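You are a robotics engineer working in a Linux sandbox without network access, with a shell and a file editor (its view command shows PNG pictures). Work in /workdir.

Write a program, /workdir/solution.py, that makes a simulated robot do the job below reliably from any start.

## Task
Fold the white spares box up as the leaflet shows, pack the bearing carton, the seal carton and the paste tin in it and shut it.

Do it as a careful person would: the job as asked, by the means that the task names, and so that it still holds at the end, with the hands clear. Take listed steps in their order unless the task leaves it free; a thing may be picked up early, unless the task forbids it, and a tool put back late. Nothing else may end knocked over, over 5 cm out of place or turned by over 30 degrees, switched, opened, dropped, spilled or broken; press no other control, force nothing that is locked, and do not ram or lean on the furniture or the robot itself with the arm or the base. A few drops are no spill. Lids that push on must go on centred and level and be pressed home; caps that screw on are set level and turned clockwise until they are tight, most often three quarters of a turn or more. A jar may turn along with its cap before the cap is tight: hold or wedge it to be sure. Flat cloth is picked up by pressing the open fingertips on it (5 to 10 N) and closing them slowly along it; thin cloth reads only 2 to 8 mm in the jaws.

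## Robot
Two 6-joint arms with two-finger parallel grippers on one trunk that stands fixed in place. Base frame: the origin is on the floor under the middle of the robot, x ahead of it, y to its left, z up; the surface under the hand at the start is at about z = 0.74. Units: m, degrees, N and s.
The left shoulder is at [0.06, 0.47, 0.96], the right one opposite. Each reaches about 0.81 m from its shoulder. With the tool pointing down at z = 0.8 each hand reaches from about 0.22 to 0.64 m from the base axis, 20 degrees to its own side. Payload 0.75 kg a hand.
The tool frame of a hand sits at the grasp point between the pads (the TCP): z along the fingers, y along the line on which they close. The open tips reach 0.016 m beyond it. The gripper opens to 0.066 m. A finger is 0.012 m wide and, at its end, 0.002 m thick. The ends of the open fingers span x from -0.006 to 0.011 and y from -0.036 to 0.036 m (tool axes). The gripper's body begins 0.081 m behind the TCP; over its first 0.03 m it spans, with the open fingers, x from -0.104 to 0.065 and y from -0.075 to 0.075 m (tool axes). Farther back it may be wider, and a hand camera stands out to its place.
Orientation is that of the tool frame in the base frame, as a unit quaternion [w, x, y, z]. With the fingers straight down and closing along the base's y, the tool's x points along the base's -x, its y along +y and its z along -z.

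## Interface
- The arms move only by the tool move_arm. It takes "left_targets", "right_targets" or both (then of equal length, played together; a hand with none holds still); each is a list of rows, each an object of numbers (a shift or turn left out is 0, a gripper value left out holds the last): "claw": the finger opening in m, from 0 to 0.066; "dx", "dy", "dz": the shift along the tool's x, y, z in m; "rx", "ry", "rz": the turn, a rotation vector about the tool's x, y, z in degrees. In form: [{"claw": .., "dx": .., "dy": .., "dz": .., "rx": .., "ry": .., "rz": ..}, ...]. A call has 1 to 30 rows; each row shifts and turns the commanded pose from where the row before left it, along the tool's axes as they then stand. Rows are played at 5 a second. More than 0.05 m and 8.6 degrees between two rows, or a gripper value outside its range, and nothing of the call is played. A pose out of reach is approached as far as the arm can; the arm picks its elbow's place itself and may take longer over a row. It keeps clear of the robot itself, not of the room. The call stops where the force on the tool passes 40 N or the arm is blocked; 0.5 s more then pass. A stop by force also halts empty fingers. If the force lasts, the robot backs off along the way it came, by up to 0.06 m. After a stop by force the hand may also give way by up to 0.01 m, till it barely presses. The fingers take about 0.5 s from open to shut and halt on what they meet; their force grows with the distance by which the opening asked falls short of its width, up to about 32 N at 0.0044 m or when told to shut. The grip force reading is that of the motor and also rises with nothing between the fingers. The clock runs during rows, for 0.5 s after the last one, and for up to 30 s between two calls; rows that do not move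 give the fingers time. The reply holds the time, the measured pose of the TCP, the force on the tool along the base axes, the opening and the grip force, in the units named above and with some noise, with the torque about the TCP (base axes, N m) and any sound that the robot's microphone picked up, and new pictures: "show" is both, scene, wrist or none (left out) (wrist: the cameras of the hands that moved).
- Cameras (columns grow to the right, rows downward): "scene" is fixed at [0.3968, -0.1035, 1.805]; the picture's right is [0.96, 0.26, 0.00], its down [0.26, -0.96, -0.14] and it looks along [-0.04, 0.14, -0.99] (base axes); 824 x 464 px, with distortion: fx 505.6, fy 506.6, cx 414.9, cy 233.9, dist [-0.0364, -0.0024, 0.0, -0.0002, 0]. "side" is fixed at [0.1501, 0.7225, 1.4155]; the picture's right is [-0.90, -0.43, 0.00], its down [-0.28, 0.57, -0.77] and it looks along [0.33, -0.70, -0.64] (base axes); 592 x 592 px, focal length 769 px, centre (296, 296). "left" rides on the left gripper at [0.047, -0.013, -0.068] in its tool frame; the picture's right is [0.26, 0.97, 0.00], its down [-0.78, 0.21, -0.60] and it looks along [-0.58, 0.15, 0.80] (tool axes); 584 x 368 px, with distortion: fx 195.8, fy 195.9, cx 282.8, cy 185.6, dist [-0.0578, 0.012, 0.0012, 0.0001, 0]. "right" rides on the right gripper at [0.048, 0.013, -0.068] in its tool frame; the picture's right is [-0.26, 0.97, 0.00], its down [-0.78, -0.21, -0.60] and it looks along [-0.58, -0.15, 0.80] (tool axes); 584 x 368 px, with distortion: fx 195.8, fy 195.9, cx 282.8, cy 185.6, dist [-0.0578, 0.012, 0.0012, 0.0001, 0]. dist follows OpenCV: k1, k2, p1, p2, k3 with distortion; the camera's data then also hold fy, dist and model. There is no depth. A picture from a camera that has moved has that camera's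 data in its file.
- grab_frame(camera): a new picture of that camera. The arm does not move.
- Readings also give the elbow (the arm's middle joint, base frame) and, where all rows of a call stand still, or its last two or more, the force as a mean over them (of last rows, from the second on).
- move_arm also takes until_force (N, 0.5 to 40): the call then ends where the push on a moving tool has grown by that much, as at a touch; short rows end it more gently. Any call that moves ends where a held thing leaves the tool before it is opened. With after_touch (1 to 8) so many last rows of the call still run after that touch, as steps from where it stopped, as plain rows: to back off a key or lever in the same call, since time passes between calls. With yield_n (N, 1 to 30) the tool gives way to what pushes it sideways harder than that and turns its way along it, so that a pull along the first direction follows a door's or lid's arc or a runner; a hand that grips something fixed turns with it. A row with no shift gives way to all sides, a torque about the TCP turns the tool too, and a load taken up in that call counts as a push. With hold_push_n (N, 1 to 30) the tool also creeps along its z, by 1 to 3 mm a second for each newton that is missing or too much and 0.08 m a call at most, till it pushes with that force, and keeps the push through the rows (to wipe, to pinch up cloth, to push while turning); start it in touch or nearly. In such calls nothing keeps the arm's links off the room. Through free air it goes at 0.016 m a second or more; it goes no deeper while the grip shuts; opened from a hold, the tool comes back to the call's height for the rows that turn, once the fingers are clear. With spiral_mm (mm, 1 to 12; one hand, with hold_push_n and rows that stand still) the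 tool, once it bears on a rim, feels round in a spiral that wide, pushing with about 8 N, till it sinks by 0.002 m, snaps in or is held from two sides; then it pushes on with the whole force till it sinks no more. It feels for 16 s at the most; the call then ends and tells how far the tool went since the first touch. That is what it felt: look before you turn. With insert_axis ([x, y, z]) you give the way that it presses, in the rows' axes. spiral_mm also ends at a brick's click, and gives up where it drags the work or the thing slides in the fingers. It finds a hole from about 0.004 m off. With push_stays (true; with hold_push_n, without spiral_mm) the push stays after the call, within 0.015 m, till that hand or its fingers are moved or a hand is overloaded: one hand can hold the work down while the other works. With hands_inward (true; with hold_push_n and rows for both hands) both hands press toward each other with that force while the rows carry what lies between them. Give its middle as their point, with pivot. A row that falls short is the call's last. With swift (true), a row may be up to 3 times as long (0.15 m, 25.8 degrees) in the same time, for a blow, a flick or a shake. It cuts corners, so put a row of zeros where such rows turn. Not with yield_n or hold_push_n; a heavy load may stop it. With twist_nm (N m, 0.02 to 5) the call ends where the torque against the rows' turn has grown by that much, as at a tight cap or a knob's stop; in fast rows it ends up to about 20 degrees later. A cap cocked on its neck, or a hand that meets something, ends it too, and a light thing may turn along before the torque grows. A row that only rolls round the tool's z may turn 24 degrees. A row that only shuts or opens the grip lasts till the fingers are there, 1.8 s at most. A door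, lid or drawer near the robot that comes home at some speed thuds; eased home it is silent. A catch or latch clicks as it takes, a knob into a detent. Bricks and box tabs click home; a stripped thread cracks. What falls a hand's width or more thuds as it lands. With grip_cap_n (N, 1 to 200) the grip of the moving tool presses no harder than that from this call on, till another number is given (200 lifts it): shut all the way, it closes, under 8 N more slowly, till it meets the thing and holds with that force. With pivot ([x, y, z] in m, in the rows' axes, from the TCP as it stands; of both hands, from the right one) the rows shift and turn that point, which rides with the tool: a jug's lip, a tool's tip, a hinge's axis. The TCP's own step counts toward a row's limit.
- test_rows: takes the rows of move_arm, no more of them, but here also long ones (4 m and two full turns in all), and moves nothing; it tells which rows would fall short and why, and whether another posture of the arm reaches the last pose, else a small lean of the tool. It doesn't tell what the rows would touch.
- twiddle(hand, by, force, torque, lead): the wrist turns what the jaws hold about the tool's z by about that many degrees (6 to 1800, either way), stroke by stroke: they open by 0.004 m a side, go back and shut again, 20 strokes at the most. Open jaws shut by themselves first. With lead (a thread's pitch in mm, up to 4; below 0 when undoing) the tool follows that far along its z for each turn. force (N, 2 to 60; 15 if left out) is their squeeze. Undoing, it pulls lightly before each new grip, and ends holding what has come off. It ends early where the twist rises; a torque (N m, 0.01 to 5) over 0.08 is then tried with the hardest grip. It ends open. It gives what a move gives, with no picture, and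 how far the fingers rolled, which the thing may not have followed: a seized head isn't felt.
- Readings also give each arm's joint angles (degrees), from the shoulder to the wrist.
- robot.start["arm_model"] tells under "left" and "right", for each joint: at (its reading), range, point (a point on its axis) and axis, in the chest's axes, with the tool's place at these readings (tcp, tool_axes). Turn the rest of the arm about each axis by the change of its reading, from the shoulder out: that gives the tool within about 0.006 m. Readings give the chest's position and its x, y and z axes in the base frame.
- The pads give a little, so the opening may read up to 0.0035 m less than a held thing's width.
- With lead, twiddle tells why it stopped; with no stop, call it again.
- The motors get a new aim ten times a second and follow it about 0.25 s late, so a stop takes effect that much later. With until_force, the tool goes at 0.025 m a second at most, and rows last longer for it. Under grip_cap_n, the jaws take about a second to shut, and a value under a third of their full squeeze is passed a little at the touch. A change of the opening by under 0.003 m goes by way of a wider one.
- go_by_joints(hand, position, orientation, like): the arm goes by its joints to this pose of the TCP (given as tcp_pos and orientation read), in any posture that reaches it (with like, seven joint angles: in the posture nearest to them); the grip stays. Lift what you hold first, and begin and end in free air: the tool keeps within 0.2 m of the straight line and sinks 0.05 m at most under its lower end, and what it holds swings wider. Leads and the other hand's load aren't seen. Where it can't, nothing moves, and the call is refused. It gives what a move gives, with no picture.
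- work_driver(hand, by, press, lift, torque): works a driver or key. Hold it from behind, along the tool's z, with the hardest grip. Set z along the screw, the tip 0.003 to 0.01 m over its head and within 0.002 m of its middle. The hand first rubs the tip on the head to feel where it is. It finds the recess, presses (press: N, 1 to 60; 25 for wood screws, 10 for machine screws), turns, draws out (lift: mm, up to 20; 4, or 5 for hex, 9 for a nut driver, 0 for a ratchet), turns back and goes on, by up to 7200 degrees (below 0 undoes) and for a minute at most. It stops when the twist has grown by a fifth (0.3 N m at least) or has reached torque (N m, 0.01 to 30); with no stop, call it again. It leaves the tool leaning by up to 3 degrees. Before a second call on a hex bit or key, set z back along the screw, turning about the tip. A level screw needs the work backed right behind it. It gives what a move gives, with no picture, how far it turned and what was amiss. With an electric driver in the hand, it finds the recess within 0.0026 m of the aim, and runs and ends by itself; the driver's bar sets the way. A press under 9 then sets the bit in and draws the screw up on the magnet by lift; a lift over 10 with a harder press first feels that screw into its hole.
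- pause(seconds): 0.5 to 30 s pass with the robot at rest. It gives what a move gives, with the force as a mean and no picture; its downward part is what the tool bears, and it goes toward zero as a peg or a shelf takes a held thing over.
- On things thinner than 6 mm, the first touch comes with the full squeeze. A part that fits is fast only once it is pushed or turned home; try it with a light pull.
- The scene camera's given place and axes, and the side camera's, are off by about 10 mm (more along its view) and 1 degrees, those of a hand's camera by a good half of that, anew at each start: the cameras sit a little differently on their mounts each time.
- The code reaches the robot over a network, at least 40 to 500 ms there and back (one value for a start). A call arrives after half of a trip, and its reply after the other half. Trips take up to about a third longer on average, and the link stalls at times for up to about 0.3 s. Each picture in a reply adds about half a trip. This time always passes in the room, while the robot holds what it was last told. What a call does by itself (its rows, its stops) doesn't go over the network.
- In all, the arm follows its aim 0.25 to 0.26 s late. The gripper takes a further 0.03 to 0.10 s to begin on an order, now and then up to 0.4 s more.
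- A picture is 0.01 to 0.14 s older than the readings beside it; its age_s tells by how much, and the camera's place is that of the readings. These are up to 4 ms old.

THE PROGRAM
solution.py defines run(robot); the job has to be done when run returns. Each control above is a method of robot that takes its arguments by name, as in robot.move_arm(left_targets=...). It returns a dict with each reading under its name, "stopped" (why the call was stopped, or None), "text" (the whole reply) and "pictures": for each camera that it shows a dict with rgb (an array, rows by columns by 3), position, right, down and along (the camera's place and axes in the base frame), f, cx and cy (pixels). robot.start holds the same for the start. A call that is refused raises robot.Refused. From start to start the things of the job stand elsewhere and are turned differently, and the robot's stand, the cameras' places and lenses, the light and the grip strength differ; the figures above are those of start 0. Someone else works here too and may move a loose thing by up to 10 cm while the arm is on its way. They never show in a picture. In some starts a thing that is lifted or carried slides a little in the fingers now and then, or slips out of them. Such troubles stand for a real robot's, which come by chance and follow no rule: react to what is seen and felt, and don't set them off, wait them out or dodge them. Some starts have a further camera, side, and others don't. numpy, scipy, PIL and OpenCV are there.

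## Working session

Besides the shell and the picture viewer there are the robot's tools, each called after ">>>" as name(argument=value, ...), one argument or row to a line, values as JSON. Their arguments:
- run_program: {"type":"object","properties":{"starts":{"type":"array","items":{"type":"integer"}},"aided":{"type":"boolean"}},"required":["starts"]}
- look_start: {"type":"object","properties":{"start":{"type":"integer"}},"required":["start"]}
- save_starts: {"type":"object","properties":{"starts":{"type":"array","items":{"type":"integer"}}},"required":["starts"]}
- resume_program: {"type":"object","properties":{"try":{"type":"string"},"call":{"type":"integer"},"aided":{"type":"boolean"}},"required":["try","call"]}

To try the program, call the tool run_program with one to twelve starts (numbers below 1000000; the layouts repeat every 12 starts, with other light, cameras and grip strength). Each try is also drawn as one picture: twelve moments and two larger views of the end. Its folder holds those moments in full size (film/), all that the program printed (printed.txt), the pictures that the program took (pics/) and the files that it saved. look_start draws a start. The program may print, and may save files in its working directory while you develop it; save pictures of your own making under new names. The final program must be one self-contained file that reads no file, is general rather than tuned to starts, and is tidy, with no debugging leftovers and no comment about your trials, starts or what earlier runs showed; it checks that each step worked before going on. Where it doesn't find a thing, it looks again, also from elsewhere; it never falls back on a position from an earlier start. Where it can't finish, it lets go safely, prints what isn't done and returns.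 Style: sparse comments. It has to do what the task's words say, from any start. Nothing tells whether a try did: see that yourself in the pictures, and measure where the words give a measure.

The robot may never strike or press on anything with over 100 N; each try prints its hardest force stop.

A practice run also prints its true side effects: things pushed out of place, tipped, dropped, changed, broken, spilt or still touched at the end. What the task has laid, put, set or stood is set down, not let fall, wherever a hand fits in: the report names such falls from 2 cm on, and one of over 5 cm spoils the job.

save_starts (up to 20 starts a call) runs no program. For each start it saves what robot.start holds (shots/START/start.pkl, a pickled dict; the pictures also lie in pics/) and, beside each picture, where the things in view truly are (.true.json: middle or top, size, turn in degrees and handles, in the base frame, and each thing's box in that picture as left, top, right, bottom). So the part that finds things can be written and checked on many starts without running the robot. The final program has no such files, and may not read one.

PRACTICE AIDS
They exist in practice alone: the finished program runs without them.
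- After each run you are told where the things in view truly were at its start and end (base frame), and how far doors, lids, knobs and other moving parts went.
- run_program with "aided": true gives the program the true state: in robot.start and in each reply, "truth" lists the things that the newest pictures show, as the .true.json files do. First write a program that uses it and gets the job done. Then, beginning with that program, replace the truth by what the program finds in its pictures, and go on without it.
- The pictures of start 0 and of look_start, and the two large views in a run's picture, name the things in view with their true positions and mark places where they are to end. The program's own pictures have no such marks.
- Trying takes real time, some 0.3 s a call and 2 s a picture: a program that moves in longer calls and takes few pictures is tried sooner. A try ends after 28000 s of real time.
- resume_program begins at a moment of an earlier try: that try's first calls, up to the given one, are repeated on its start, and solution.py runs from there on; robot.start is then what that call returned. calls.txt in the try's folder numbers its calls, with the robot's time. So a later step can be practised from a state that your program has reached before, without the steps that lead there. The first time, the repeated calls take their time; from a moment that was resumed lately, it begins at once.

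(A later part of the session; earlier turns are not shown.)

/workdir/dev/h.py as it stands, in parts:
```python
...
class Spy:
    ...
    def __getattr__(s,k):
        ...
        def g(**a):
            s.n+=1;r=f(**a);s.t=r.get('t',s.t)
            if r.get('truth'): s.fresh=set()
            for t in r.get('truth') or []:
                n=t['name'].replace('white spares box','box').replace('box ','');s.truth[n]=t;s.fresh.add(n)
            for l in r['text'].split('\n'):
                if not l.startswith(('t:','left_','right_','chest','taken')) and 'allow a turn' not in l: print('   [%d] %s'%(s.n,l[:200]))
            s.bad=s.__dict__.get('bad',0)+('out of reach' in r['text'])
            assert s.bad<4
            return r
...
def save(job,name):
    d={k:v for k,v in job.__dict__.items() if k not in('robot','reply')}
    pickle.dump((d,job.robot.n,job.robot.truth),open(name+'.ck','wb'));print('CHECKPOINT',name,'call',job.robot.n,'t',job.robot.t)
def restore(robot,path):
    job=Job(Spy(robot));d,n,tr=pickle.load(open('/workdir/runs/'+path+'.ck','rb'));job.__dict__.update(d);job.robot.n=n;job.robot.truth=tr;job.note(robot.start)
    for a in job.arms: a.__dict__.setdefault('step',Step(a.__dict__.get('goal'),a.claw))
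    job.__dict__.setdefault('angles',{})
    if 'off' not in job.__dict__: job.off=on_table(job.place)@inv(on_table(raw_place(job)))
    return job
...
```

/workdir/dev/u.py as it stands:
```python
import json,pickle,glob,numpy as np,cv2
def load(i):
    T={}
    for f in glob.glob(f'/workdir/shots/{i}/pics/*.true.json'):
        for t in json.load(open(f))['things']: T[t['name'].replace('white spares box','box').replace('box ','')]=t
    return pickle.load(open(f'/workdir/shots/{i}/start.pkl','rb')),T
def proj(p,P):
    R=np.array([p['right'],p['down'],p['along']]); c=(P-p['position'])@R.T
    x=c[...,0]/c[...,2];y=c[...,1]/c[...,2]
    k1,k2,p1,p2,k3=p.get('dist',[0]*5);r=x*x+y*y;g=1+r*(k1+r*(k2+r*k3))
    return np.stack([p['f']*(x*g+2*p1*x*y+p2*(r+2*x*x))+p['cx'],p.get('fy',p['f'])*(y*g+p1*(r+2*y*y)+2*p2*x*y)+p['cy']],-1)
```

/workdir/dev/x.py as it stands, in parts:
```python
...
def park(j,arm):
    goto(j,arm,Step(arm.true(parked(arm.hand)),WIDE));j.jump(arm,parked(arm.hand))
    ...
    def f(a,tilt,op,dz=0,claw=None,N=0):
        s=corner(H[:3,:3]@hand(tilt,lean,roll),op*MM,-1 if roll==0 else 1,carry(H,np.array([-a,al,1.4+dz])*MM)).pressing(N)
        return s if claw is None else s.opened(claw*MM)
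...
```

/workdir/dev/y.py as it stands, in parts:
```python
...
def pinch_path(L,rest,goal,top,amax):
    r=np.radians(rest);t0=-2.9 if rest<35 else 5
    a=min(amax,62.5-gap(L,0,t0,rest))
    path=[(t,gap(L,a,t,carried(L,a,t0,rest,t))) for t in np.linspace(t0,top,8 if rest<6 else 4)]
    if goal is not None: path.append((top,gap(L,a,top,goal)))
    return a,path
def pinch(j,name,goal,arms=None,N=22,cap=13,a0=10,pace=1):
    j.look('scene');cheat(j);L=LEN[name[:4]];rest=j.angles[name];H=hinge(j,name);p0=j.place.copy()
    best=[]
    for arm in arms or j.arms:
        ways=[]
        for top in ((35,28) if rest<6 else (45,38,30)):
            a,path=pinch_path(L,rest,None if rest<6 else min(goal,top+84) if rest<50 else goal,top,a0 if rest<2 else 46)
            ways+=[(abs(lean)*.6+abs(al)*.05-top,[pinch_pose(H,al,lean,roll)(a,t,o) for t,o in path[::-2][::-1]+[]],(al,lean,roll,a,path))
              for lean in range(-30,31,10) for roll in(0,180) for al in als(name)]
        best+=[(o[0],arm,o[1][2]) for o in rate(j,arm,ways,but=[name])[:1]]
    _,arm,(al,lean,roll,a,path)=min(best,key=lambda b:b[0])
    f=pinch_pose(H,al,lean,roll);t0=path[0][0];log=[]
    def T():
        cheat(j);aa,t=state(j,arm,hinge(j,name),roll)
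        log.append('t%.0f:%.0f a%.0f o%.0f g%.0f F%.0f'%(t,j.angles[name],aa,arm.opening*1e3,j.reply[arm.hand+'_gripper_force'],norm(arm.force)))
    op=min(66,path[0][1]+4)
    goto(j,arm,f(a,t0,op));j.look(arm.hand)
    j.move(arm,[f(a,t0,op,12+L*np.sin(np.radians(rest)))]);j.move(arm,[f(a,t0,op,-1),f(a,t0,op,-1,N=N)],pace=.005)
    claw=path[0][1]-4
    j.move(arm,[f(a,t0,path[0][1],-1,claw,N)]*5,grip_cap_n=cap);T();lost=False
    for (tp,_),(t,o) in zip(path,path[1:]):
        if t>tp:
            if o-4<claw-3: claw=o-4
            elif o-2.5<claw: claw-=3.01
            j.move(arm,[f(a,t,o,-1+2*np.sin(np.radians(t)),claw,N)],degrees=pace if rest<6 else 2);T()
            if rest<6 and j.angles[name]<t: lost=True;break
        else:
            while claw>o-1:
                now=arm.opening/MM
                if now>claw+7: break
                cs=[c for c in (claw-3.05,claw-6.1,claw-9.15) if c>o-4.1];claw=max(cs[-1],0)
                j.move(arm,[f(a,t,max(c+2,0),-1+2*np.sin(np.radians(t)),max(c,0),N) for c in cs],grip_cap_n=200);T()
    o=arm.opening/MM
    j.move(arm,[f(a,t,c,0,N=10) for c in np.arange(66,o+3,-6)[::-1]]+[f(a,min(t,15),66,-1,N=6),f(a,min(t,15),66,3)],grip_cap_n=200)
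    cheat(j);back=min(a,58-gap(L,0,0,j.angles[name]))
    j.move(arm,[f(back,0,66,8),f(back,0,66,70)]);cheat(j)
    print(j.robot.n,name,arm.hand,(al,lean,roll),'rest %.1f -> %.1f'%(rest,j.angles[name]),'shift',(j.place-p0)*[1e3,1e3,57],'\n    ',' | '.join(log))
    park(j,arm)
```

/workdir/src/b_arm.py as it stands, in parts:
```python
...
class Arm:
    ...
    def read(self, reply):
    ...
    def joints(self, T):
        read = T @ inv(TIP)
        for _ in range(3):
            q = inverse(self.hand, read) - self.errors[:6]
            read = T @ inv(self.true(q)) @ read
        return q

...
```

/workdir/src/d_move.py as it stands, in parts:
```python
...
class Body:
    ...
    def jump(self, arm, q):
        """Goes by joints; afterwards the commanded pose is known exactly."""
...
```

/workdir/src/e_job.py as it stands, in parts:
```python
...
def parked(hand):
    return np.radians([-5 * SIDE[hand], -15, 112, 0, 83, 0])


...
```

>>> resume_program(
  try="005_start4",
  call=62,
  aided=true,
)

```text
start 4: the program crashed; ended at 247 s after 77 calls; force stops 1, the hardest at 40 N; side effects: none; picture: runs/020_start4/film.png
truly, at the start (base frame, m): white spares box middle [0.407, -0.038, 0.741], turned -168.0 degrees; bearing carton middle [0.426, 0.224, 0.749], turned -112.0 degrees; white spares box inside top [0.408, -0.04, 0.743], turned -168.0 degrees; seal carton middle [0.584, 0.336, 0.749], turned 152.0 degrees; paste tin middle [0.33, 0.27, 0.749], turned -89.0 degrees; white spares box right side middle [0.297, -0.061, 0.741], turned to 0.0 degrees (shut 90.0, open 0.0); white spares box right front ear middle [0.276, 0.044, 0.741], turned to -0.0 degrees (shut 90.0, open 0.0); white spares box front wall middle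 [0.385, 0.067, 0.741], turned to -0.0 degrees (shut 90.0, open 0.0); white spares box right back ear middle [0.319, -0.165, 0.741], turned to 0.0 degrees (shut 90.0, open 0.0); white spares box wall top middle [0.379, 0.095, 0.741], turned to -0.0 degrees (shut 90.0, open 0.0); white spares box inner wall middle [0.374, 0.123, 0.741], turned to -0.0 degrees (shut 90.0, open 0.0); white spares box back wall middle [0.429, -0.143, 0.741], turned to -0.0 degrees (shut 90.0, open 0.0); white spares box left side middle [0.517, -0.015, 0.741], turned to 0.0 degrees (shut 90.0, open 0.0); white spares box left front ear middle [0.495, 0.09, 0.741], turned to -0.0 degrees (shut 90.0, open 0.0); white spares box right lid wing middle [0.351, -0.267, 0.741], turned to 0.0 degrees (shut 90.0, open 0.0); white spares box left back ear middle [0.539, -0.119, 0.741], turned to 0.0 degrees (shut 90.0, open 0.0)
truly, at the end (base frame, m): white spares box middle [0.397, -0.035, 0.742], turned -163.0 degrees; bearing carton middle [0.426, 0.224, 0.749], turned -112.0 degrees; white spares box inside top [0.398, -0.037, 0.743], turned -163.0 degrees; seal carton middle [0.584, 0.336, 0.749], turned 152.0 degrees; paste tin middle [0.33, 0.27, 0.749], turned -89.0 degrees; white spares box right side middle [0.29, -0.068, 0.742], turned to 1.0 degrees (shut 90.0, open 0.0); white spares box right back ear middle [0.321, -0.17, 0.742], turned to 0.2 degrees (shut 90.0, open 0.0); white spares box back wall middle [0.428, -0.138, 0.742], turned to -0.0 degrees (shut 90.0, open 0.0); white spares box right front ear middle [0.259, 0.035, 0.742], turned to 0.5 degrees (shut 90.0, open 0.0); white spares box front wall middle [0.366, 0.067, 0.742], turned to 0.4 degrees (shut 90.0, open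 0.0); white spares box right lid wing middle [0.362, -0.268, 0.742], turned to 0.0 degrees (shut 90.0, open 0.0); white spares box wall top middle [0.358, 0.095, 0.742], turned to -0.1 degrees (shut 90.0, open 0.0); white spares box left side middle [0.488, -0.008, 0.766], turned to 71.2 degrees (shut 90.0, open 0.0); white spares box lid middle [0.458, -0.235, 0.741], turned to 0.0 degrees (shut 90.0, open 0.0); white spares box left back ear middle [0.519, -0.11, 0.765], turned to -1.3 degrees (shut 90.0, open 0.0); white spares box inner wall middle [0.35, 0.122, 0.742], turned to -0.0 degrees (shut 90.0, open 0.0)
truly, parts that move: white spares box right side turns from 90 (shut) to 0 (open) degrees: 0 at the start, 0 to 12.7 on the way, 1 at the end; white spares box right front ear turns from 90 (shut) to 0 (open) degrees: -0 at the start, -0 to 0.5 on the way, 0.5 at the end; white spares box front wall turns from 90 (shut) to 0 (open) degrees: -0 at the start, -0 to 0.5 on the way, 0.4 at the end; white spares box right back ear turns from 90 (shut) to 0 (open) degrees: 0 at the start, 0 to 0.2 on the way, 0.2 at the end; white spares box wall top turns from 90 (shut) to 0 (open) degrees: -0 at the start, -0.1 to -0 on the way, -0.1 at the end; white spares box inner wall turns from 90 (shut) to 0 (open) degrees: -0 at the start, -0 to -0 on the way, -0 at the end; white spares box back wall turns from 90 (shut) to 0 (open) degrees: -0 at the start, -0 to 0.2 on the way, -0 at the end; white spares box left side turns from 90 (shut) to 0 (open) degrees: 0 at the start, 0 to 132.6 on the way, 71.2 at the end
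Traceback (most recent call last):
  File "solution.py", line 8, in run
    pinch(j,name,163)
    ~~~~~^^^^^^^^^^^^
  File "/workdir/dev/y.py", line 49, in pinch
    j.move(arm,[f(a,t,c,0,N=10) for c in np.arange(66,o+3,-6)[::-1]]+[f(a,min(t,15),66,-1,N=6),f(a,min(t,15),66,3)],grip_cap_n=200)
    ~~~~~~^^^^^^^^^^^^^^^^^^^^^^^^^^^^^^^^^^^^^^^^^^^^^^^^^^^^^^^^^^^^^^^^^^^^^^^^^^^^^^^^^^^^^^^^^^^^^^^^^^^^^^^^^^^^^^^^^^^^^^^^^
  File "/workdir/src/d_move.py", line 57, in move
    self.play({arm: steps}, **options)
    ~~~~~~~~~^^^^^^^^^^^^^^^^^^^^^^^^^
  File "/workdir/src/d_move.py", line 49, in play
    raise Failed('an arm was stopped: ' + self.reply['stopped'])
h.Failed: an arm was stopped: stopped in row 2 (right hand): the force on the tool passed its limit at 40 N (the readings are from after the stop); the commanded pose is now the measured one
```

```bash
cd /workdir && dev/l | grep -v "^rate"
```

```text
== /workdir/runs/020_start4
75 side+ left (60, -20, 0) rest 0.0 -> 0.8 shift [-0.4  1.8  0.3] 
     t-2:0 a11 o62 g11 F30 | t3:6 a11 o61 g10 F29 | t8:12 a12 o61 g9 F29 | t13:1 a12 o55 g0 F28
93 side+ left (60, -20, 0) rest 0.8 -> 17.0 shift [0.2 1.2 1.2] 
     t-2:1 a9 o60 g8 F34 | t3:7 a9 o60 g8 F29 | t8:13 a10 o60 g7 F28 | t13:19 a10 o59 g6 F29 | t18:25 a10 o59 g5 F29 | t24:31 a9 o57 g8 F28 | t29:38 a10 o57 g6 F26 | t35:44 a10 o56 g5 F25
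109 side+ left (60, -20, 0) rest 17.0 -> 35.3 shift [-7.  -1.   3.2] 
     t-2:17 a16 o64 g11 F34 | t13:36 a12 o57 g2 F30 | t29:56 a12 o54 g4 F27 | t44:67 a4 o46 g1 F23 | t45:66 a1 o44 g14 F29 | t45:67 a1 o42 g18 F29
126 side+ left (60, -10, 0) rest 35.3 -> 71.4 shift [-1.2  0.4  0.6] 
     t5:40 a20 o61 g4 F31 | t18:64 a21 o53 g0 F26 | t31:84 a21 o46 g0 F26 | t44:102 a20 o38 g0 F25 | t45:110 a18 o31 g0 F26 | t45:123 a18 o19 g0 F28 | t45:133 a16 o11 g0 F25
CHECKPOINT side+ call 129 t 229.8
   [139] stops so far: 1, the hardest at 40 N
   [139] stopped in row 2 (right hand): the force on the tool passed its limit at 40 N (the readings are from after the stop); the commanded pose is now the measured one
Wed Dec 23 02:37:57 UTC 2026
```

```bash
cd /workdir && python3 - <<'EOF'
import re
s=open('dev/y.py').read()
s=s.replace("N=22,cap=13,a0=10,pace=1","N=17,cap=12,a0=8,pace=1")
s=s.replace("for top in ((35,28) if rest<6 else (45,38,30)):","for top in ((18,) if rest<.7 else (47,40,33,26)):")
s=s.replace("None if rest<6 else min(goal,top+84) if rest<50 else goal,top,a0 if rest<2 else 46","None if rest<26 else min(goal,top+84) if rest<50 else goal,top,a0 if rest<.7 else 46")
s=s.replace("8 if rest<6 else 4","5")
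s=s.replace("    claw=path[0][1]-4\n","    claw=path[0][1]-9 if rest<.7 else 0;cap=cap if rest<.7 else 7\n")
s=s.replace("""            if o-4<claw-3: claw=o-4
            elif o-2.5<claw: claw-=3.01
""","")
s=s.replace("degrees=pace if rest<6 else 2","degrees=pace if rest<.7 else 2")
s=s.replace("            while claw>o-1:\n","            claw=arm.opening/MM\n            while claw>o-1:\n")
s=s.replace("[f(a,min(t,15),66,-1,N=6),f(a,min(t,15),66,3)]","[f(a,min(t,15),66,0,N=6),f(a,min(t,15),66,3)]")
s=s.replace("    o=arm.opening/MM\n","    o=arm.opening/MM;print('    ',' | '.join(log))\n").replace(",'\\n    ',' | '.join(log))",")")
open('dev/y.py','w').write(s)
EOF
cat > solution.py <<'EOF'
import sys; sys.path.insert(0,'/workdir/dev')
from y import *
def run(robot):
    j=restore(robot,'005_start4/cal')
    for h in j.arms: j.jump(h,parked(h.hand))
    for name in ('side+','side-','tuck','wing+','wing-'):
        for k in range(5):
            try: pinch(j,name,163)
            except (Failed,ValueError) as e:
                print(e)
                for h in j.arms: park(j,h)
            if j.angles[name]>80: break
        save(j,name)
EOF
N=5 python3 dev/dry.py; rm -f *.ck
```

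```text
rate left 42 ik 0 free 0
     t-0:0 a-10 o41 g0 F0 | t5:0 a-8 o41 g0 F0
361 wing- right (-10, 0, 180) rest 0.0 -> 0.0 shift [0. 0. 0.]
CHECKPOINT wing- call 364 t 337.99999999998937
```

>>> resume_program(
  try="005_start4",
  call=62,
  aided=true,
)

```text
start 4: the program ran to its end; ended at 635 s after 286 calls; force stops 1, the hardest at 40 N; side effects: none; picture: runs/021_start4/film.png
truly, at the start (base frame, m): white spares box middle [0.407, -0.038, 0.741], turned -168.0 degrees; bearing carton middle [0.426, 0.224, 0.749], turned -112.0 degrees; white spares box inside top [0.408, -0.04, 0.743], turned -168.0 degrees; seal carton middle [0.584, 0.336, 0.749], turned 152.0 degrees; paste tin middle [0.33, 0.27, 0.749], turned -89.0 degrees; white spares box right side middle [0.297, -0.061, 0.741], turned to 0.0 degrees (shut 90.0, open 0.0); white spares box right front ear middle [0.276, 0.044, 0.741], turned to -0.0 degrees (shut 90.0, open 0.0); white spares box front wall middle [0.385, 0.067, 0.741], turned to -0.0 degrees (shut 90.0, open 0.0); white spares box right back ear middle [0.319, -0.165, 0.741], turned to 0.0 degrees (shut 90.0, open 0.0); white spares box wall top middle [0.379, 0.095, 0.741], turned to -0.0 degrees (shut 90.0, open 0.0); white spares box inner wall middle [0.374, 0.123, 0.741], turned to -0.0 degrees (shut 90.0, open 0.0); white spares box back wall middle [0.429, -0.143, 0.741], turned to -0.0 degrees (shut 90.0, open 0.0); white spares box left side middle [0.517, -0.015, 0.741], turned to 0.0 degrees (shut 90.0, open 0.0); white spares box left front ear middle [0.495, 0.09, 0.741], turned to -0.0 degrees (shut 90.0, open 0.0); white spares box right lid wing middle [0.351, -0.267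, 0.741], turned to 0.0 degrees (shut 90.0, open 0.0); white spares box left back ear middle [0.539, -0.119, 0.741], turned to 0.0 degrees (shut 90.0, open 0.0)
truly, at the end (base frame, m): white spares box middle [0.46, -0.014, 0.742], turned -166.0 degrees; bearing carton middle [0.426, 0.224, 0.749], turned -112.0 degrees; white spares box inside top [0.461, -0.015, 0.743], turned -166.0 degrees; seal carton middle [0.584, 0.336, 0.749], turned 152.0 degrees; paste tin middle [0.33, 0.27, 0.749], turned -89.0 degrees; push cap middle [0.4, -0.555, 0.746], turned -90.0 degrees; bumper roller middle [0.355, -0.63, 0.749], turned -90.0 degrees; push cap middle [0.49, -0.555, 0.746], turned -90.0 degrees; axle nut middle [0.445, -0.615, 0.747], turned -90.0 degrees; white spares box right lid wing middle [0.43, -0.24, 0.761], turned to 84.7 degrees (shut 90.0, open 0.0); white spares box lid flap middle [0.529, -0.292, 0.763], turned to 88.7 degrees (shut 90.0, open 0.0); axle spacer middle [0.355, -0.705, 0.744], turned -90.0 degrees; sealed bearing middle [0.445, -0.69, 0.744], turned -90.0 degrees; drive wheel middle [0.56, -0.65, 0.761], turned -90.0 degrees; white spares box lid middle [0.51, -0.217, 0.741], turned to 0.0 degrees (shut 90.0, open 0.0); white spares box right back ear middle [0.396, -0.14, 0.766], turned to -0.4 degrees (shut 90.0, open 0.0)
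truly, parts that move: white spares box right side turns from 90 (shut) to 0 (open) degrees: 0 at the start, 0 to 140.5 on the way, 75.3 at the end; white spares box right front ear turns from 90 (shut) to 0 (open) degrees: -0 at the start, -8.1 to 0.2 on the way, -0.3 at the end; white spares box front wall turns from 90 (shut) to 0 (open) degrees: -0 at the start, -0 to 0.6 on the way, 0 at the end; white spares box right back ear turns from 90 (shut) to 0 (open) degrees: 0 at the start, -8.3 to 1.1 on the way, -0.4 at the end; white spares box wall top turns from 90 (shut) to 0 (open) degrees: -0 at the start, -0.1 to -0 on the way, -0.1 at the end; white spares box inner wall turns from 90 (shut) to 0 (open) degrees: -0 at the start, -0 to -0 on the way, 0 at the end; white spares box back wall turns from 90 (shut) to 0 (open) degrees: -0 at the start, -0.2 to 0.4 on the way, -0 at the end; white spares box left side turns from 90 (shut) to 0 (open) degrees: 0 at the start, 0 to 140 on the way, 77.9 at the end
```

```bash
cd /workdir && dev/l | grep -v "^rate"
```

```text
== /workdir/runs/021_start4
     t-2:0 a8 o58 g12 F30 | t2:6 a8 o58 g12 F23 | t7:11 a8 o57 g10 F24 | t13:16 a5 o54 g9 F22 | t17:2 a5 o48 g0 F21
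76 side+ left (60, -20, 180) rest 0.0 -> 2.4 shift [-2.   1.2  1.4]
     t-2:2 a12 o63 g7 F18 | t9:16 a12 o61 g6 F20 | t22:31 a13 o60 g6 F24 | t35:44 a10 o55 g4 F14 | t45:19 a1 o0 g14 F9
91 side+ left (60, -20, 0) rest 2.4 -> 18.9 shift [-6.  -0.6  2.8]
     t-2:19 a17 o63 g7 F19 | t10:36 a17 o61 g6 F23 | t22:53 a17 o58 g5 F23 | t35:69 a16 o52 g5 F16 | t47:75 a7 o46 g6 F20
106 side+ left (60, -20, 0) rest 18.9 -> 37.3 shift [-5.   1.2  1.1]
     t5:45 a22 o59 g5 F28 | t15:73 a22 o45 g4 F19 | t25:103 a19 o25 g2 F13 | t35:120 a3 o3 g8 F13 | t46:130 a4 o3 g8 F14
121 side+ left (60, 0, 0) rest 37.3 -> 68.3 shift [-7.  -1.   1.4]
   [135] stopped in row 4 (right hand): the held thing left the tool; the commanded pose is now the measured one
an arm was stopped: stopped in row 4 (right hand): the held thing left the tool; the commanded pose is now the measured one
CHECKPOINT side+ call 140 t 259.4
     t-3:0 a8 o58 g12 F18 | t3:7 a6 o56 g12 F21 | t8:12 a6 o56 g12 F23 | t13:18 a6 o55 g10 F26 | t18:24 a6 o55 g9 F29
152 side- right (60, 0, 180) rest 0.2 -> 5.5 shift [0.8 1.1 0. ]
     t-3:6 a12 o62 g6 F18 | t9:21 a12 o60 g6 F22 | t22:36 a12 o59 g6 F27 | t34:51 a12 o57 g5 F32 | t46:65 a12 o54 g6 F35
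167 side- right (60, 0, 180) rest 5.5 -> 30.1 shift [-0.2 -0.6  0.2]
     t-3:28 a19 o63 g5 F24 | t8:43 a18 o58 g6 F23 | t19:60 a18 o53 g6 F26 | t28:94 a18 o34 g1 F19 | t39:122 a11 o10 g3 F18
182 side- right (60, 0, 180) rest 30.1 -> 60.6 shift [16.4  6.7  0.4]
     t5:69 a36 o55 g5 F20 | t11:94 a36 o39 g2 F17 | t18:109 a36 o34 g6 F17 | t26:119 a33 o28 g4 F17 | t33:134 a29 o20 g4 F22 | t33:140 a26 o14 g8 F29
   [197] stops so far: 1, the hardest at 40 N
   [197] stopped in row 2 (right hand): the force on the tool passed its limit at 40 N (the readings are from after the stop); the commanded pose is now the measured one
an arm was stopped: stopped in row 2 (right hand): the force on the tool passed its limit at 40 N (the readings are from after the stop); the commanded pose is now the measured one
   [198] stops so far: 1, the hardest at 40 N
   [199] stops so far: 1, the hardest at 40 N
   [200] stops so far: 1, the hardest at 40 N
   [201] stops so far: 1, the hardest at 40 N
   [202] stops so far: 1, the hardest at 40 N
CHECKPOINT side- call 202 t 379.2
   [204] stops so far: 1, the hardest at 40 N
   [206] stops so far: 1, the hardest at 40 N
   [207] stops so far: 1, the hardest at 40 N
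   [208] stops so far: 1, the hardest at 40 N
   [209] stops so far: 1, the hardest at 40 N
   [210] stops so far: 1, the hardest at 40 N
   [211] stops so far: 1, the hardest at 40 N
   [212] stops so far: 1, the hardest at 40 N
     t-3:0 a8 o51 g13 F25 | t2:6 a8 o51 g12 F22 | t7:13 a9 o50 g11 F21 | t12:19 a8 o50 g10 F21 | t18:23 a5 o46 g8 F22
   [213] stops so far: 1, the hardest at 40 N
   [214] stops so far: 1, the hardest at 40 N
214 tuck right (-45, 0, 180) rest 0.0 -> 5.8 shift [ 0.8  2.  -0.1]
   [215] stops so far: 1, the hardest at 40 N
   [216] stops so far: 1, the hardest at 40 N
   [217] stops so far: 1, the hardest at 40 N
   [219] stops so far: 1, the hardest at 40 N
   [221] stops so far: 1, the hardest at 40 N
   [222] stops so far: 1, the hardest at 40 N
   [223] stops so far: 1, the hardest at 40 N
   [224] stops so far: 1, the hardest at 40 N
   [225] stops so far: 1, the hardest at 40 N
   [226] stops so far: 1, the hardest at 40 N
   [227] stops so far: 1, the hardest at 40 N
     t-2:6 a20 o64 g6 F22 | t10:23 a20 o61 g6 F20 | t22:42 a20 o58 g5 F21 | t34:59 a20 o54 g6 F27 | t46:76 a20 o48 g6 F31
   [228] stops so far: 1, the hardest at 40 N
   [229] stops so far: 1, the hardest at 40 N
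229 tuck right (-45, 0, 180) rest 5.8 -> 36.2 shift [-0.7 -1.1  0.3]
   [230] stops so far: 1, the hardest at 40 N
   [231] stops so far: 1, the hardest at 40 N
   [232] stops so far: 1, the hardest at 40 N
   [234] stops so far: 1, the hardest at 40 N
   [236] stops so far: 1, the hardest at 40 N
   [237] stops so far: 1, the hardest at 40 N
   [238] stops so far: 1, the hardest at 40 N
   [239] stops so far: 1, the hardest at 40 N
   [240] stops so far: 1, the hardest at 40 N
   [241] stops so far: 1, the hardest at 40 N
   [242] stops so far: 1, the hardest at 40 N
     t5:38 a26 o60 g6 F23 | t15:58 a26 o55 g5 F20 | t25:89 a26 o40 g1 F18 | t36:125 a21 o17 g4 F16 | t46:136 a6 o2 g8 F19
   [243] stops so far: 1, the hardest at 40 N
   [244] stops so far: 1, the hardest at 40 N
244 tuck right (0, 0, 0) rest 36.2 -> 72.8 shift [-3.3  9.1 -0.3]
   [245] stops so far: 1, the hardest at 40 N
   [246] stops so far: 1, the hardest at 40 N
   [247] stops so far: 1, the hardest at 40 N
   [249] stops so far: 1, the hardest at 40 N
   [251] stops so far: 1, the hardest at 40 N
   [252] stops so far: 1, the hardest at 40 N
   [253] stops so far: 1, the hardest at 40 N
   [254] stops so far: 1, the hardest at 40 N
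   [255] stops so far: 1, the hardest at 40 N
   [256] stops so far: 1, the hardest at 40 N
   [257] stops so far: 1, the hardest at 40 N
     t5:86 a46 o50 g2 F17 | t15:113 a46 o43 g4 F18 | t25:135 a40 o29 g2 F14 | t36:156 a29 o12 g8 F14 | t46:159 a27 o8 g8 F18
   [258] stops so far: 1, the hardest at 40 N
   [259] stops so far: 1, the hardest at 40 N
259 tuck right (0, 0, 0) rest 72.8 -> 88.8 shift [-2.9  6.3 -0.1]
   [260] stops so far: 1, the hardest at 40 N
   [261] stops so far: 1, the hardest at 40 N
   [262] stops so far: 1, the hardest at 40 N
CHECKPOINT tuck call 262 t 498.5
min() iterable argument is empty
   [264] stops so far: 1, the hardest at 40 N
   [265] stops so far: 1, the hardest at 40 N
   [266] stops so far: 1, the hardest at 40 N
   [267] stops so far: 1, the hardest at 40 N
min() iterable argument is empty
   [269] stops so far: 1, the hardest at 40 N
   [270] stops so far: 1, the hardest at 40 N
   [271] stops so far: 1, the hardest at 40 N
   [272] stops so far: 1, the hardest at 40 N
min() iterable argument is empty
   [274] stops so far: 1, the hardest at 40 N
   [275] stops so far: 1, the hardest at 40 N
   [276] stops so far: 1, the hardest at 40 N
   [277] stops so far: 1, the hardest at 40 N
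min() iterable argument is empty
   [279] stops so far: 1, the hardest at 40 N
   [280] stops so far: 1, the hardest at 40 N
   [281] stops so far: 1, the hardest at 40 N
   [282] stops so far: 1, the hardest at 40 N
min() iterable argument is empty
   [284] stops so far: 1, the hardest at 40 N
   [285] stops so far: 1, the hardest at 40 N
   [286] stops so far: 1, the hardest at 40 N
   [287] stops so far: 1, the hardest at 40 N
CHECKPOINT wing+ call 287 t 518.0
   [289] stops so far: 1, the hardest at 40 N
   [291] stops so far: 1, the hardest at 40 N
   [292] stops so far: 1, the hardest at 40 N
   [293] stops so far: 1, the hardest at 40 N
   [294] stops so far: 1, the hardest at 40 N
   [295] stops so far: 1, the hardest at 40 N
   [296] stops so far: 1, the hardest at 40 N
   [297] stops so far: 1, the hardest at 40 N
     t-2:1 a8 o49 g12 F20 | t2:6 a8 o49 g12 F22 | t8:13 a8 o48 g12 F24 | t13:19 a8 o48 g11 F25 | t18:24 a8 o48 g12 F25
   [298] stops so far: 1, the hardest at 40 N
   [299] stops so far: 1, the hardest at 40 N
299 wing- right (-10, 0, 180) rest 0.3 -> 5.9 shift [ 3.   0.8 -0.8]
   [300] stops so far: 1, the hardest at 40 N
   [301] stops so far: 1, the hardest at 40 N
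   [302] stops so far: 1, the hardest at 40 N
   [304] stops so far: 1, the hardest at 40 N
   [306] stops so far: 1, the hardest at 40 N
   [307] stops so far: 1, the hardest at 40 N
   [308] stops so far: 1, the hardest at 40 N
   [309] stops so far: 1, the hardest at 40 N
   [310] stops so far: 1, the hardest at 40 N
   [311] stops so far: 1, the hardest at 40 N
   [312] stops so far: 1, the hardest at 40 N
     t-3:6 a18 o58 g6 F20 | t8:20 a18 o57 g6 F21 | t19:35 a18 o55 g6 F26 | t29:50 a18 o52 g6 F32 | t40:63 a17 o50 g6 F34
   [313] stops so far: 1, the hardest at 40 N
   [314] stops so far: 1, the hardest at 40 N
314 wing- right (-10, 0, 0) rest 5.9 -> 28.7 shift [3.  1.2 0.4]
   [315] stops so far: 1, the hardest at 40 N
   [316] stops so far: 1, the hardest at 40 N
   [317] stops so far: 1, the hardest at 40 N
   [319] stops so far: 1, the hardest at 40 N
   [321] stops so far: 1, the hardest at 40 N
   [322] stops so far: 1, the hardest at 40 N
   [323] stops so far: 1, the hardest at 40 N
   [324] stops so far: 1, the hardest at 40 N
   [325] stops so far: 1, the hardest at 40 N
   [326] stops so far: 1, the hardest at 40 N
   [327] stops so far: 1, the hardest at 40 N
     t-2:29 a24 o58 g5 F19 | t8:46 a24 o54 g6 F21 | t19:69 a24 o47 g4 F23 | t28:110 a23 o22 g2 F17 | t39:144 a16 o7 g7 F23
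   [328] stops so far: 1, the hardest at 40 N
   [329] stops so far: 1, the hardest at 40 N
329 wing- right (15, 0, 180) rest 28.7 -> 72.3 shift [9.  4.1 0.5]
   [330] stops so far: 1, the hardest at 40 N
   [331] stops so far: 1, the hardest at 40 N
   [332] stops so far: 1, the hardest at 40 N
   [334] stops so far: 1, the hardest at 40 N
   [336] stops so far: 1, the hardest at 40 N
   [337] stops so far: 1, the hardest at 40 N
   [338] stops so far: 1, the hardest at 40 N
   [339] stops so far: 1, the hardest at 40 N
   [340] stops so far: 1, the hardest at 40 N
   [341] stops so far: 1, the hardest at 40 N
   [342] stops so far: 1, the hardest at 40 N
   [343] stops so far: 1, the hardest at 40 N
     t5:81 a47 o53 g3 F15 | t10:100 a46 o45 g5 F15 | t15:108 a46 o43 g6 F15 | t20:121 a43 o37 g3 F14 | t26:139 a37 o25 g2 F16 | t26:160 a36 o15 g0 F34
   [344] stops so far: 1, the hardest at 40 N
   [345] stops so far: 1, the hardest at 40 N
345 wing- right (-10, 0, 0) rest 72.3 -> 84.7 shift [11.2  4.4 -0.2]
   [346] stops so far: 1, the hardest at 40 N
   [347] stops so far: 1, the hardest at 40 N
   [348] stops so far: 1, the hardest at 40 N
CHECKPOINT wing- call 348 t 635.3
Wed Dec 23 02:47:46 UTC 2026
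```

```bash
cd /workdir && sed -i "s/('t:','left_','right_','chest','taken')/('t:','left_','right_','chest','taken','stops so')/" dev/h.py && cat > dev/jt.py <<'EOF'
import sys,glob,numpy as np
np.set_printoptions(precision=1,suppress=True,linewidth=170)
D=np.loadtxt(glob.glob('/workdir/runs/'+sys.argv[1]+'*')[0]+'/joints.txt')
for s in sys.argv[2:]:
    h,a,b=map(int,s.split(','))
    for r in D[(D[:,1]==h)&(D[:,0]>=a)&(D[:,0]<=b)]:
        print(int(r[0]),'q',np.degrees(r[8:14]).round(),'cmd-q',np.degrees(r[2:8]-r[8:14]),'F',r[14:17].round(),'way',r[20:].astype(int))
EOF
python3 dev/jt.py 021 1,83,89 1,99,104 -1,159,165 -1,222,227
```

```text
83 q [-39.  58.  54. -18.  58.  43.] cmd-q [-0.1 -0.2 -0.3 -0.3  0.   0. ] F [ 3. -2.  3.] way [-1  1  1 -1 -1  1]
84 q [-39.  59.  53. -19.  57.  44.] cmd-q [0.1 2.  1.2 1.  0.4 0.4] F [ 12. -12.  20.] way [0 1 1 1 1 1]
85 q [-39.  59.  54. -19.  56.  44.] cmd-q [0.1 2.1 1.  0.9 0.6 0.4] F [-3.  1. 18.] way [0 1 1 1 1 1]
86 q [-42.  53.  66.  -7.  42.  37.] cmd-q [-0.3  1.2  1.2  0.8  0.5  0.6] F [10. -9. 15.] way [-1 -1  1  1 -1 -1]
87 q [-47.  49.  75.  16.  31.  18.] cmd-q [-0.2  1.3  1.2 -0.   0.9  0.9] F [ 12. -13.  16.] way [-1 -1  1  1 -1 -1]
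88 q [-51.  47.  82.  51.  28. -14.] cmd-q [-0.3  1.4  1.1 -0.6  0.3 -0.1] F [ 7. -4. 12.] way [-1 -1  1  1 -1 -1]
89 q [-56.  50.  87.  82.  33. -43.] cmd-q [ 0.1  0.6  0.5 -0.1 -0.1 -0.6] F [ 2. -2.  8.] way [-1  1  1  1  1 -1]
99 q [-40.  55.  61. -18.  52.  41.] cmd-q [0.  2.1 1.  0.9 0.4 0.4] F [ 8. -8. 22.] way [0 1 1 1 1 1]
100 q [-40.  55.  62. -18.  52.  42.] cmd-q [-0.1  2.2  0.7  0.9  0.6  0.1] F [ 5. -5. 18.] way [0 1 1 1 1 1]
101 q [-44.  50.  71.  -4.  39.  31.] cmd-q [-0.4  1.4  0.9  0.7  0.7 -0. ] F [ 12. -10.  17.] way [-1 -1  1  1 -1 -1]
102 q [-48.  47.  79.  21.  31.   9.] cmd-q [-0.2  1.4  1.1 -0.2  0.5  0.3] F [ 11. -10.  17.] way [-1 -1  1  1 -1 -1]
103 q [-53.  46.  84.  55.  30. -22.] cmd-q [-0.3  1.5  0.9 -0.4  0.3 -0. ] F [ 8. -5. 13.] way [-1 -1  1  1  1 -1]
104 q [-57.  48.  88.  81.  37. -46.] cmd-q [-1.2  2.2  0.8 -1.3 -0.3 -0. ] F [10. -1. 18.] way [-1  1  1  1  1 -1]
159 q [ 54.  28. 110.  -3.  41. 137.] cmd-q [ 0.1 -0.  -0.  -0.3 -0.2  0.2] F [1. 2. 3.] way [ 1  1  1 -1 -1  1]
160 q [ 54.  31. 110.  -3.  38. 137.] cmd-q [-0.1  1.5  0.8  0.5  0.7 -0.1] F [ 5.  5. 17.] way [ 0  1  1  1  1 -1]
161 q [ 54.  31. 110.  -3.  38. 137.] cmd-q [-0.1  1.6  0.5  0.5  0.9 -0.1] F [ 2.  1. 18.] way [ 0  1  1  1  1 -1]
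162 q [ 50.  35. 100.   7.  54. 126.] cmd-q [-0.3  1.5 -0.3  0.4  0.1 -0.2] F [-7. -7. 19.] way [-1  1 -1  1  1 -1]
163 q [ 46.  41.  89.  13.  69. 120.] cmd-q [-0.2  1.6 -0.5 -0.1 -0.5 -0. ] F [-10. -12.  22.] way [-1  1 -1  1  1 -1]
164 q [ 44.  49.  77.  17.  85. 118.] cmd-q [-0.4  1.7 -0.7 -0.1 -1.  -0.2] F [-14. -14.  25.] way [-1  1 -1  1  1 -1]
165 q [ 41.  59.  62.  22. 101. 118.] cmd-q [-0.3  1.6 -0.6 -0.6 -1.6  0. ] F [-16. -16.  28.] way [-1  1 -1  1  1 -1]
222 q [ 16.  35. 101.   4.  44.   2.] cmd-q [-0.1  1.6  0.6 -0.   0.1 -0. ] F [ 6.  4. 24.] way [ 0  1  1 -1 -1  1]
223 q [ 16.  35. 101.   3.  44.   2.] cmd-q [0.2 1.6 0.5 0.1 0.1 0.2] F [ 2. -2. 21.] way [ 0  1  1 -1 -1  1]
224 q [ 22.  35.  99. -13.  48.  20.] cmd-q [ 0.5  1.5 -0.2 -0.1  0.4  0.7] F [-6. -4. 18.] way [ 1  1 -1 -1  1  1]
225 q [ 28.  37.  96. -26.  56.  34.] cmd-q [ 0.5  1.5 -0.3  0.4 -0.1  0.5] F [-7. -6. 19.] way [ 1  1 -1 -1  1  1]
226 q [ 34.  41.  92. -35.  65.  43.] cmd-q [ 0.7  1.7 -0.5  0.4 -0.4  0.8] F [-10.  -9.  23.] way [ 1  1 -1 -1  1  1]
227 q [ 38.  47.  87. -43.  76.  50.] cmd-q [ 0.7  1.7 -0.5  0.9 -1.3  0.3] F [-13. -11.  26.] way [ 1  1 -1 -1  1  1]
```

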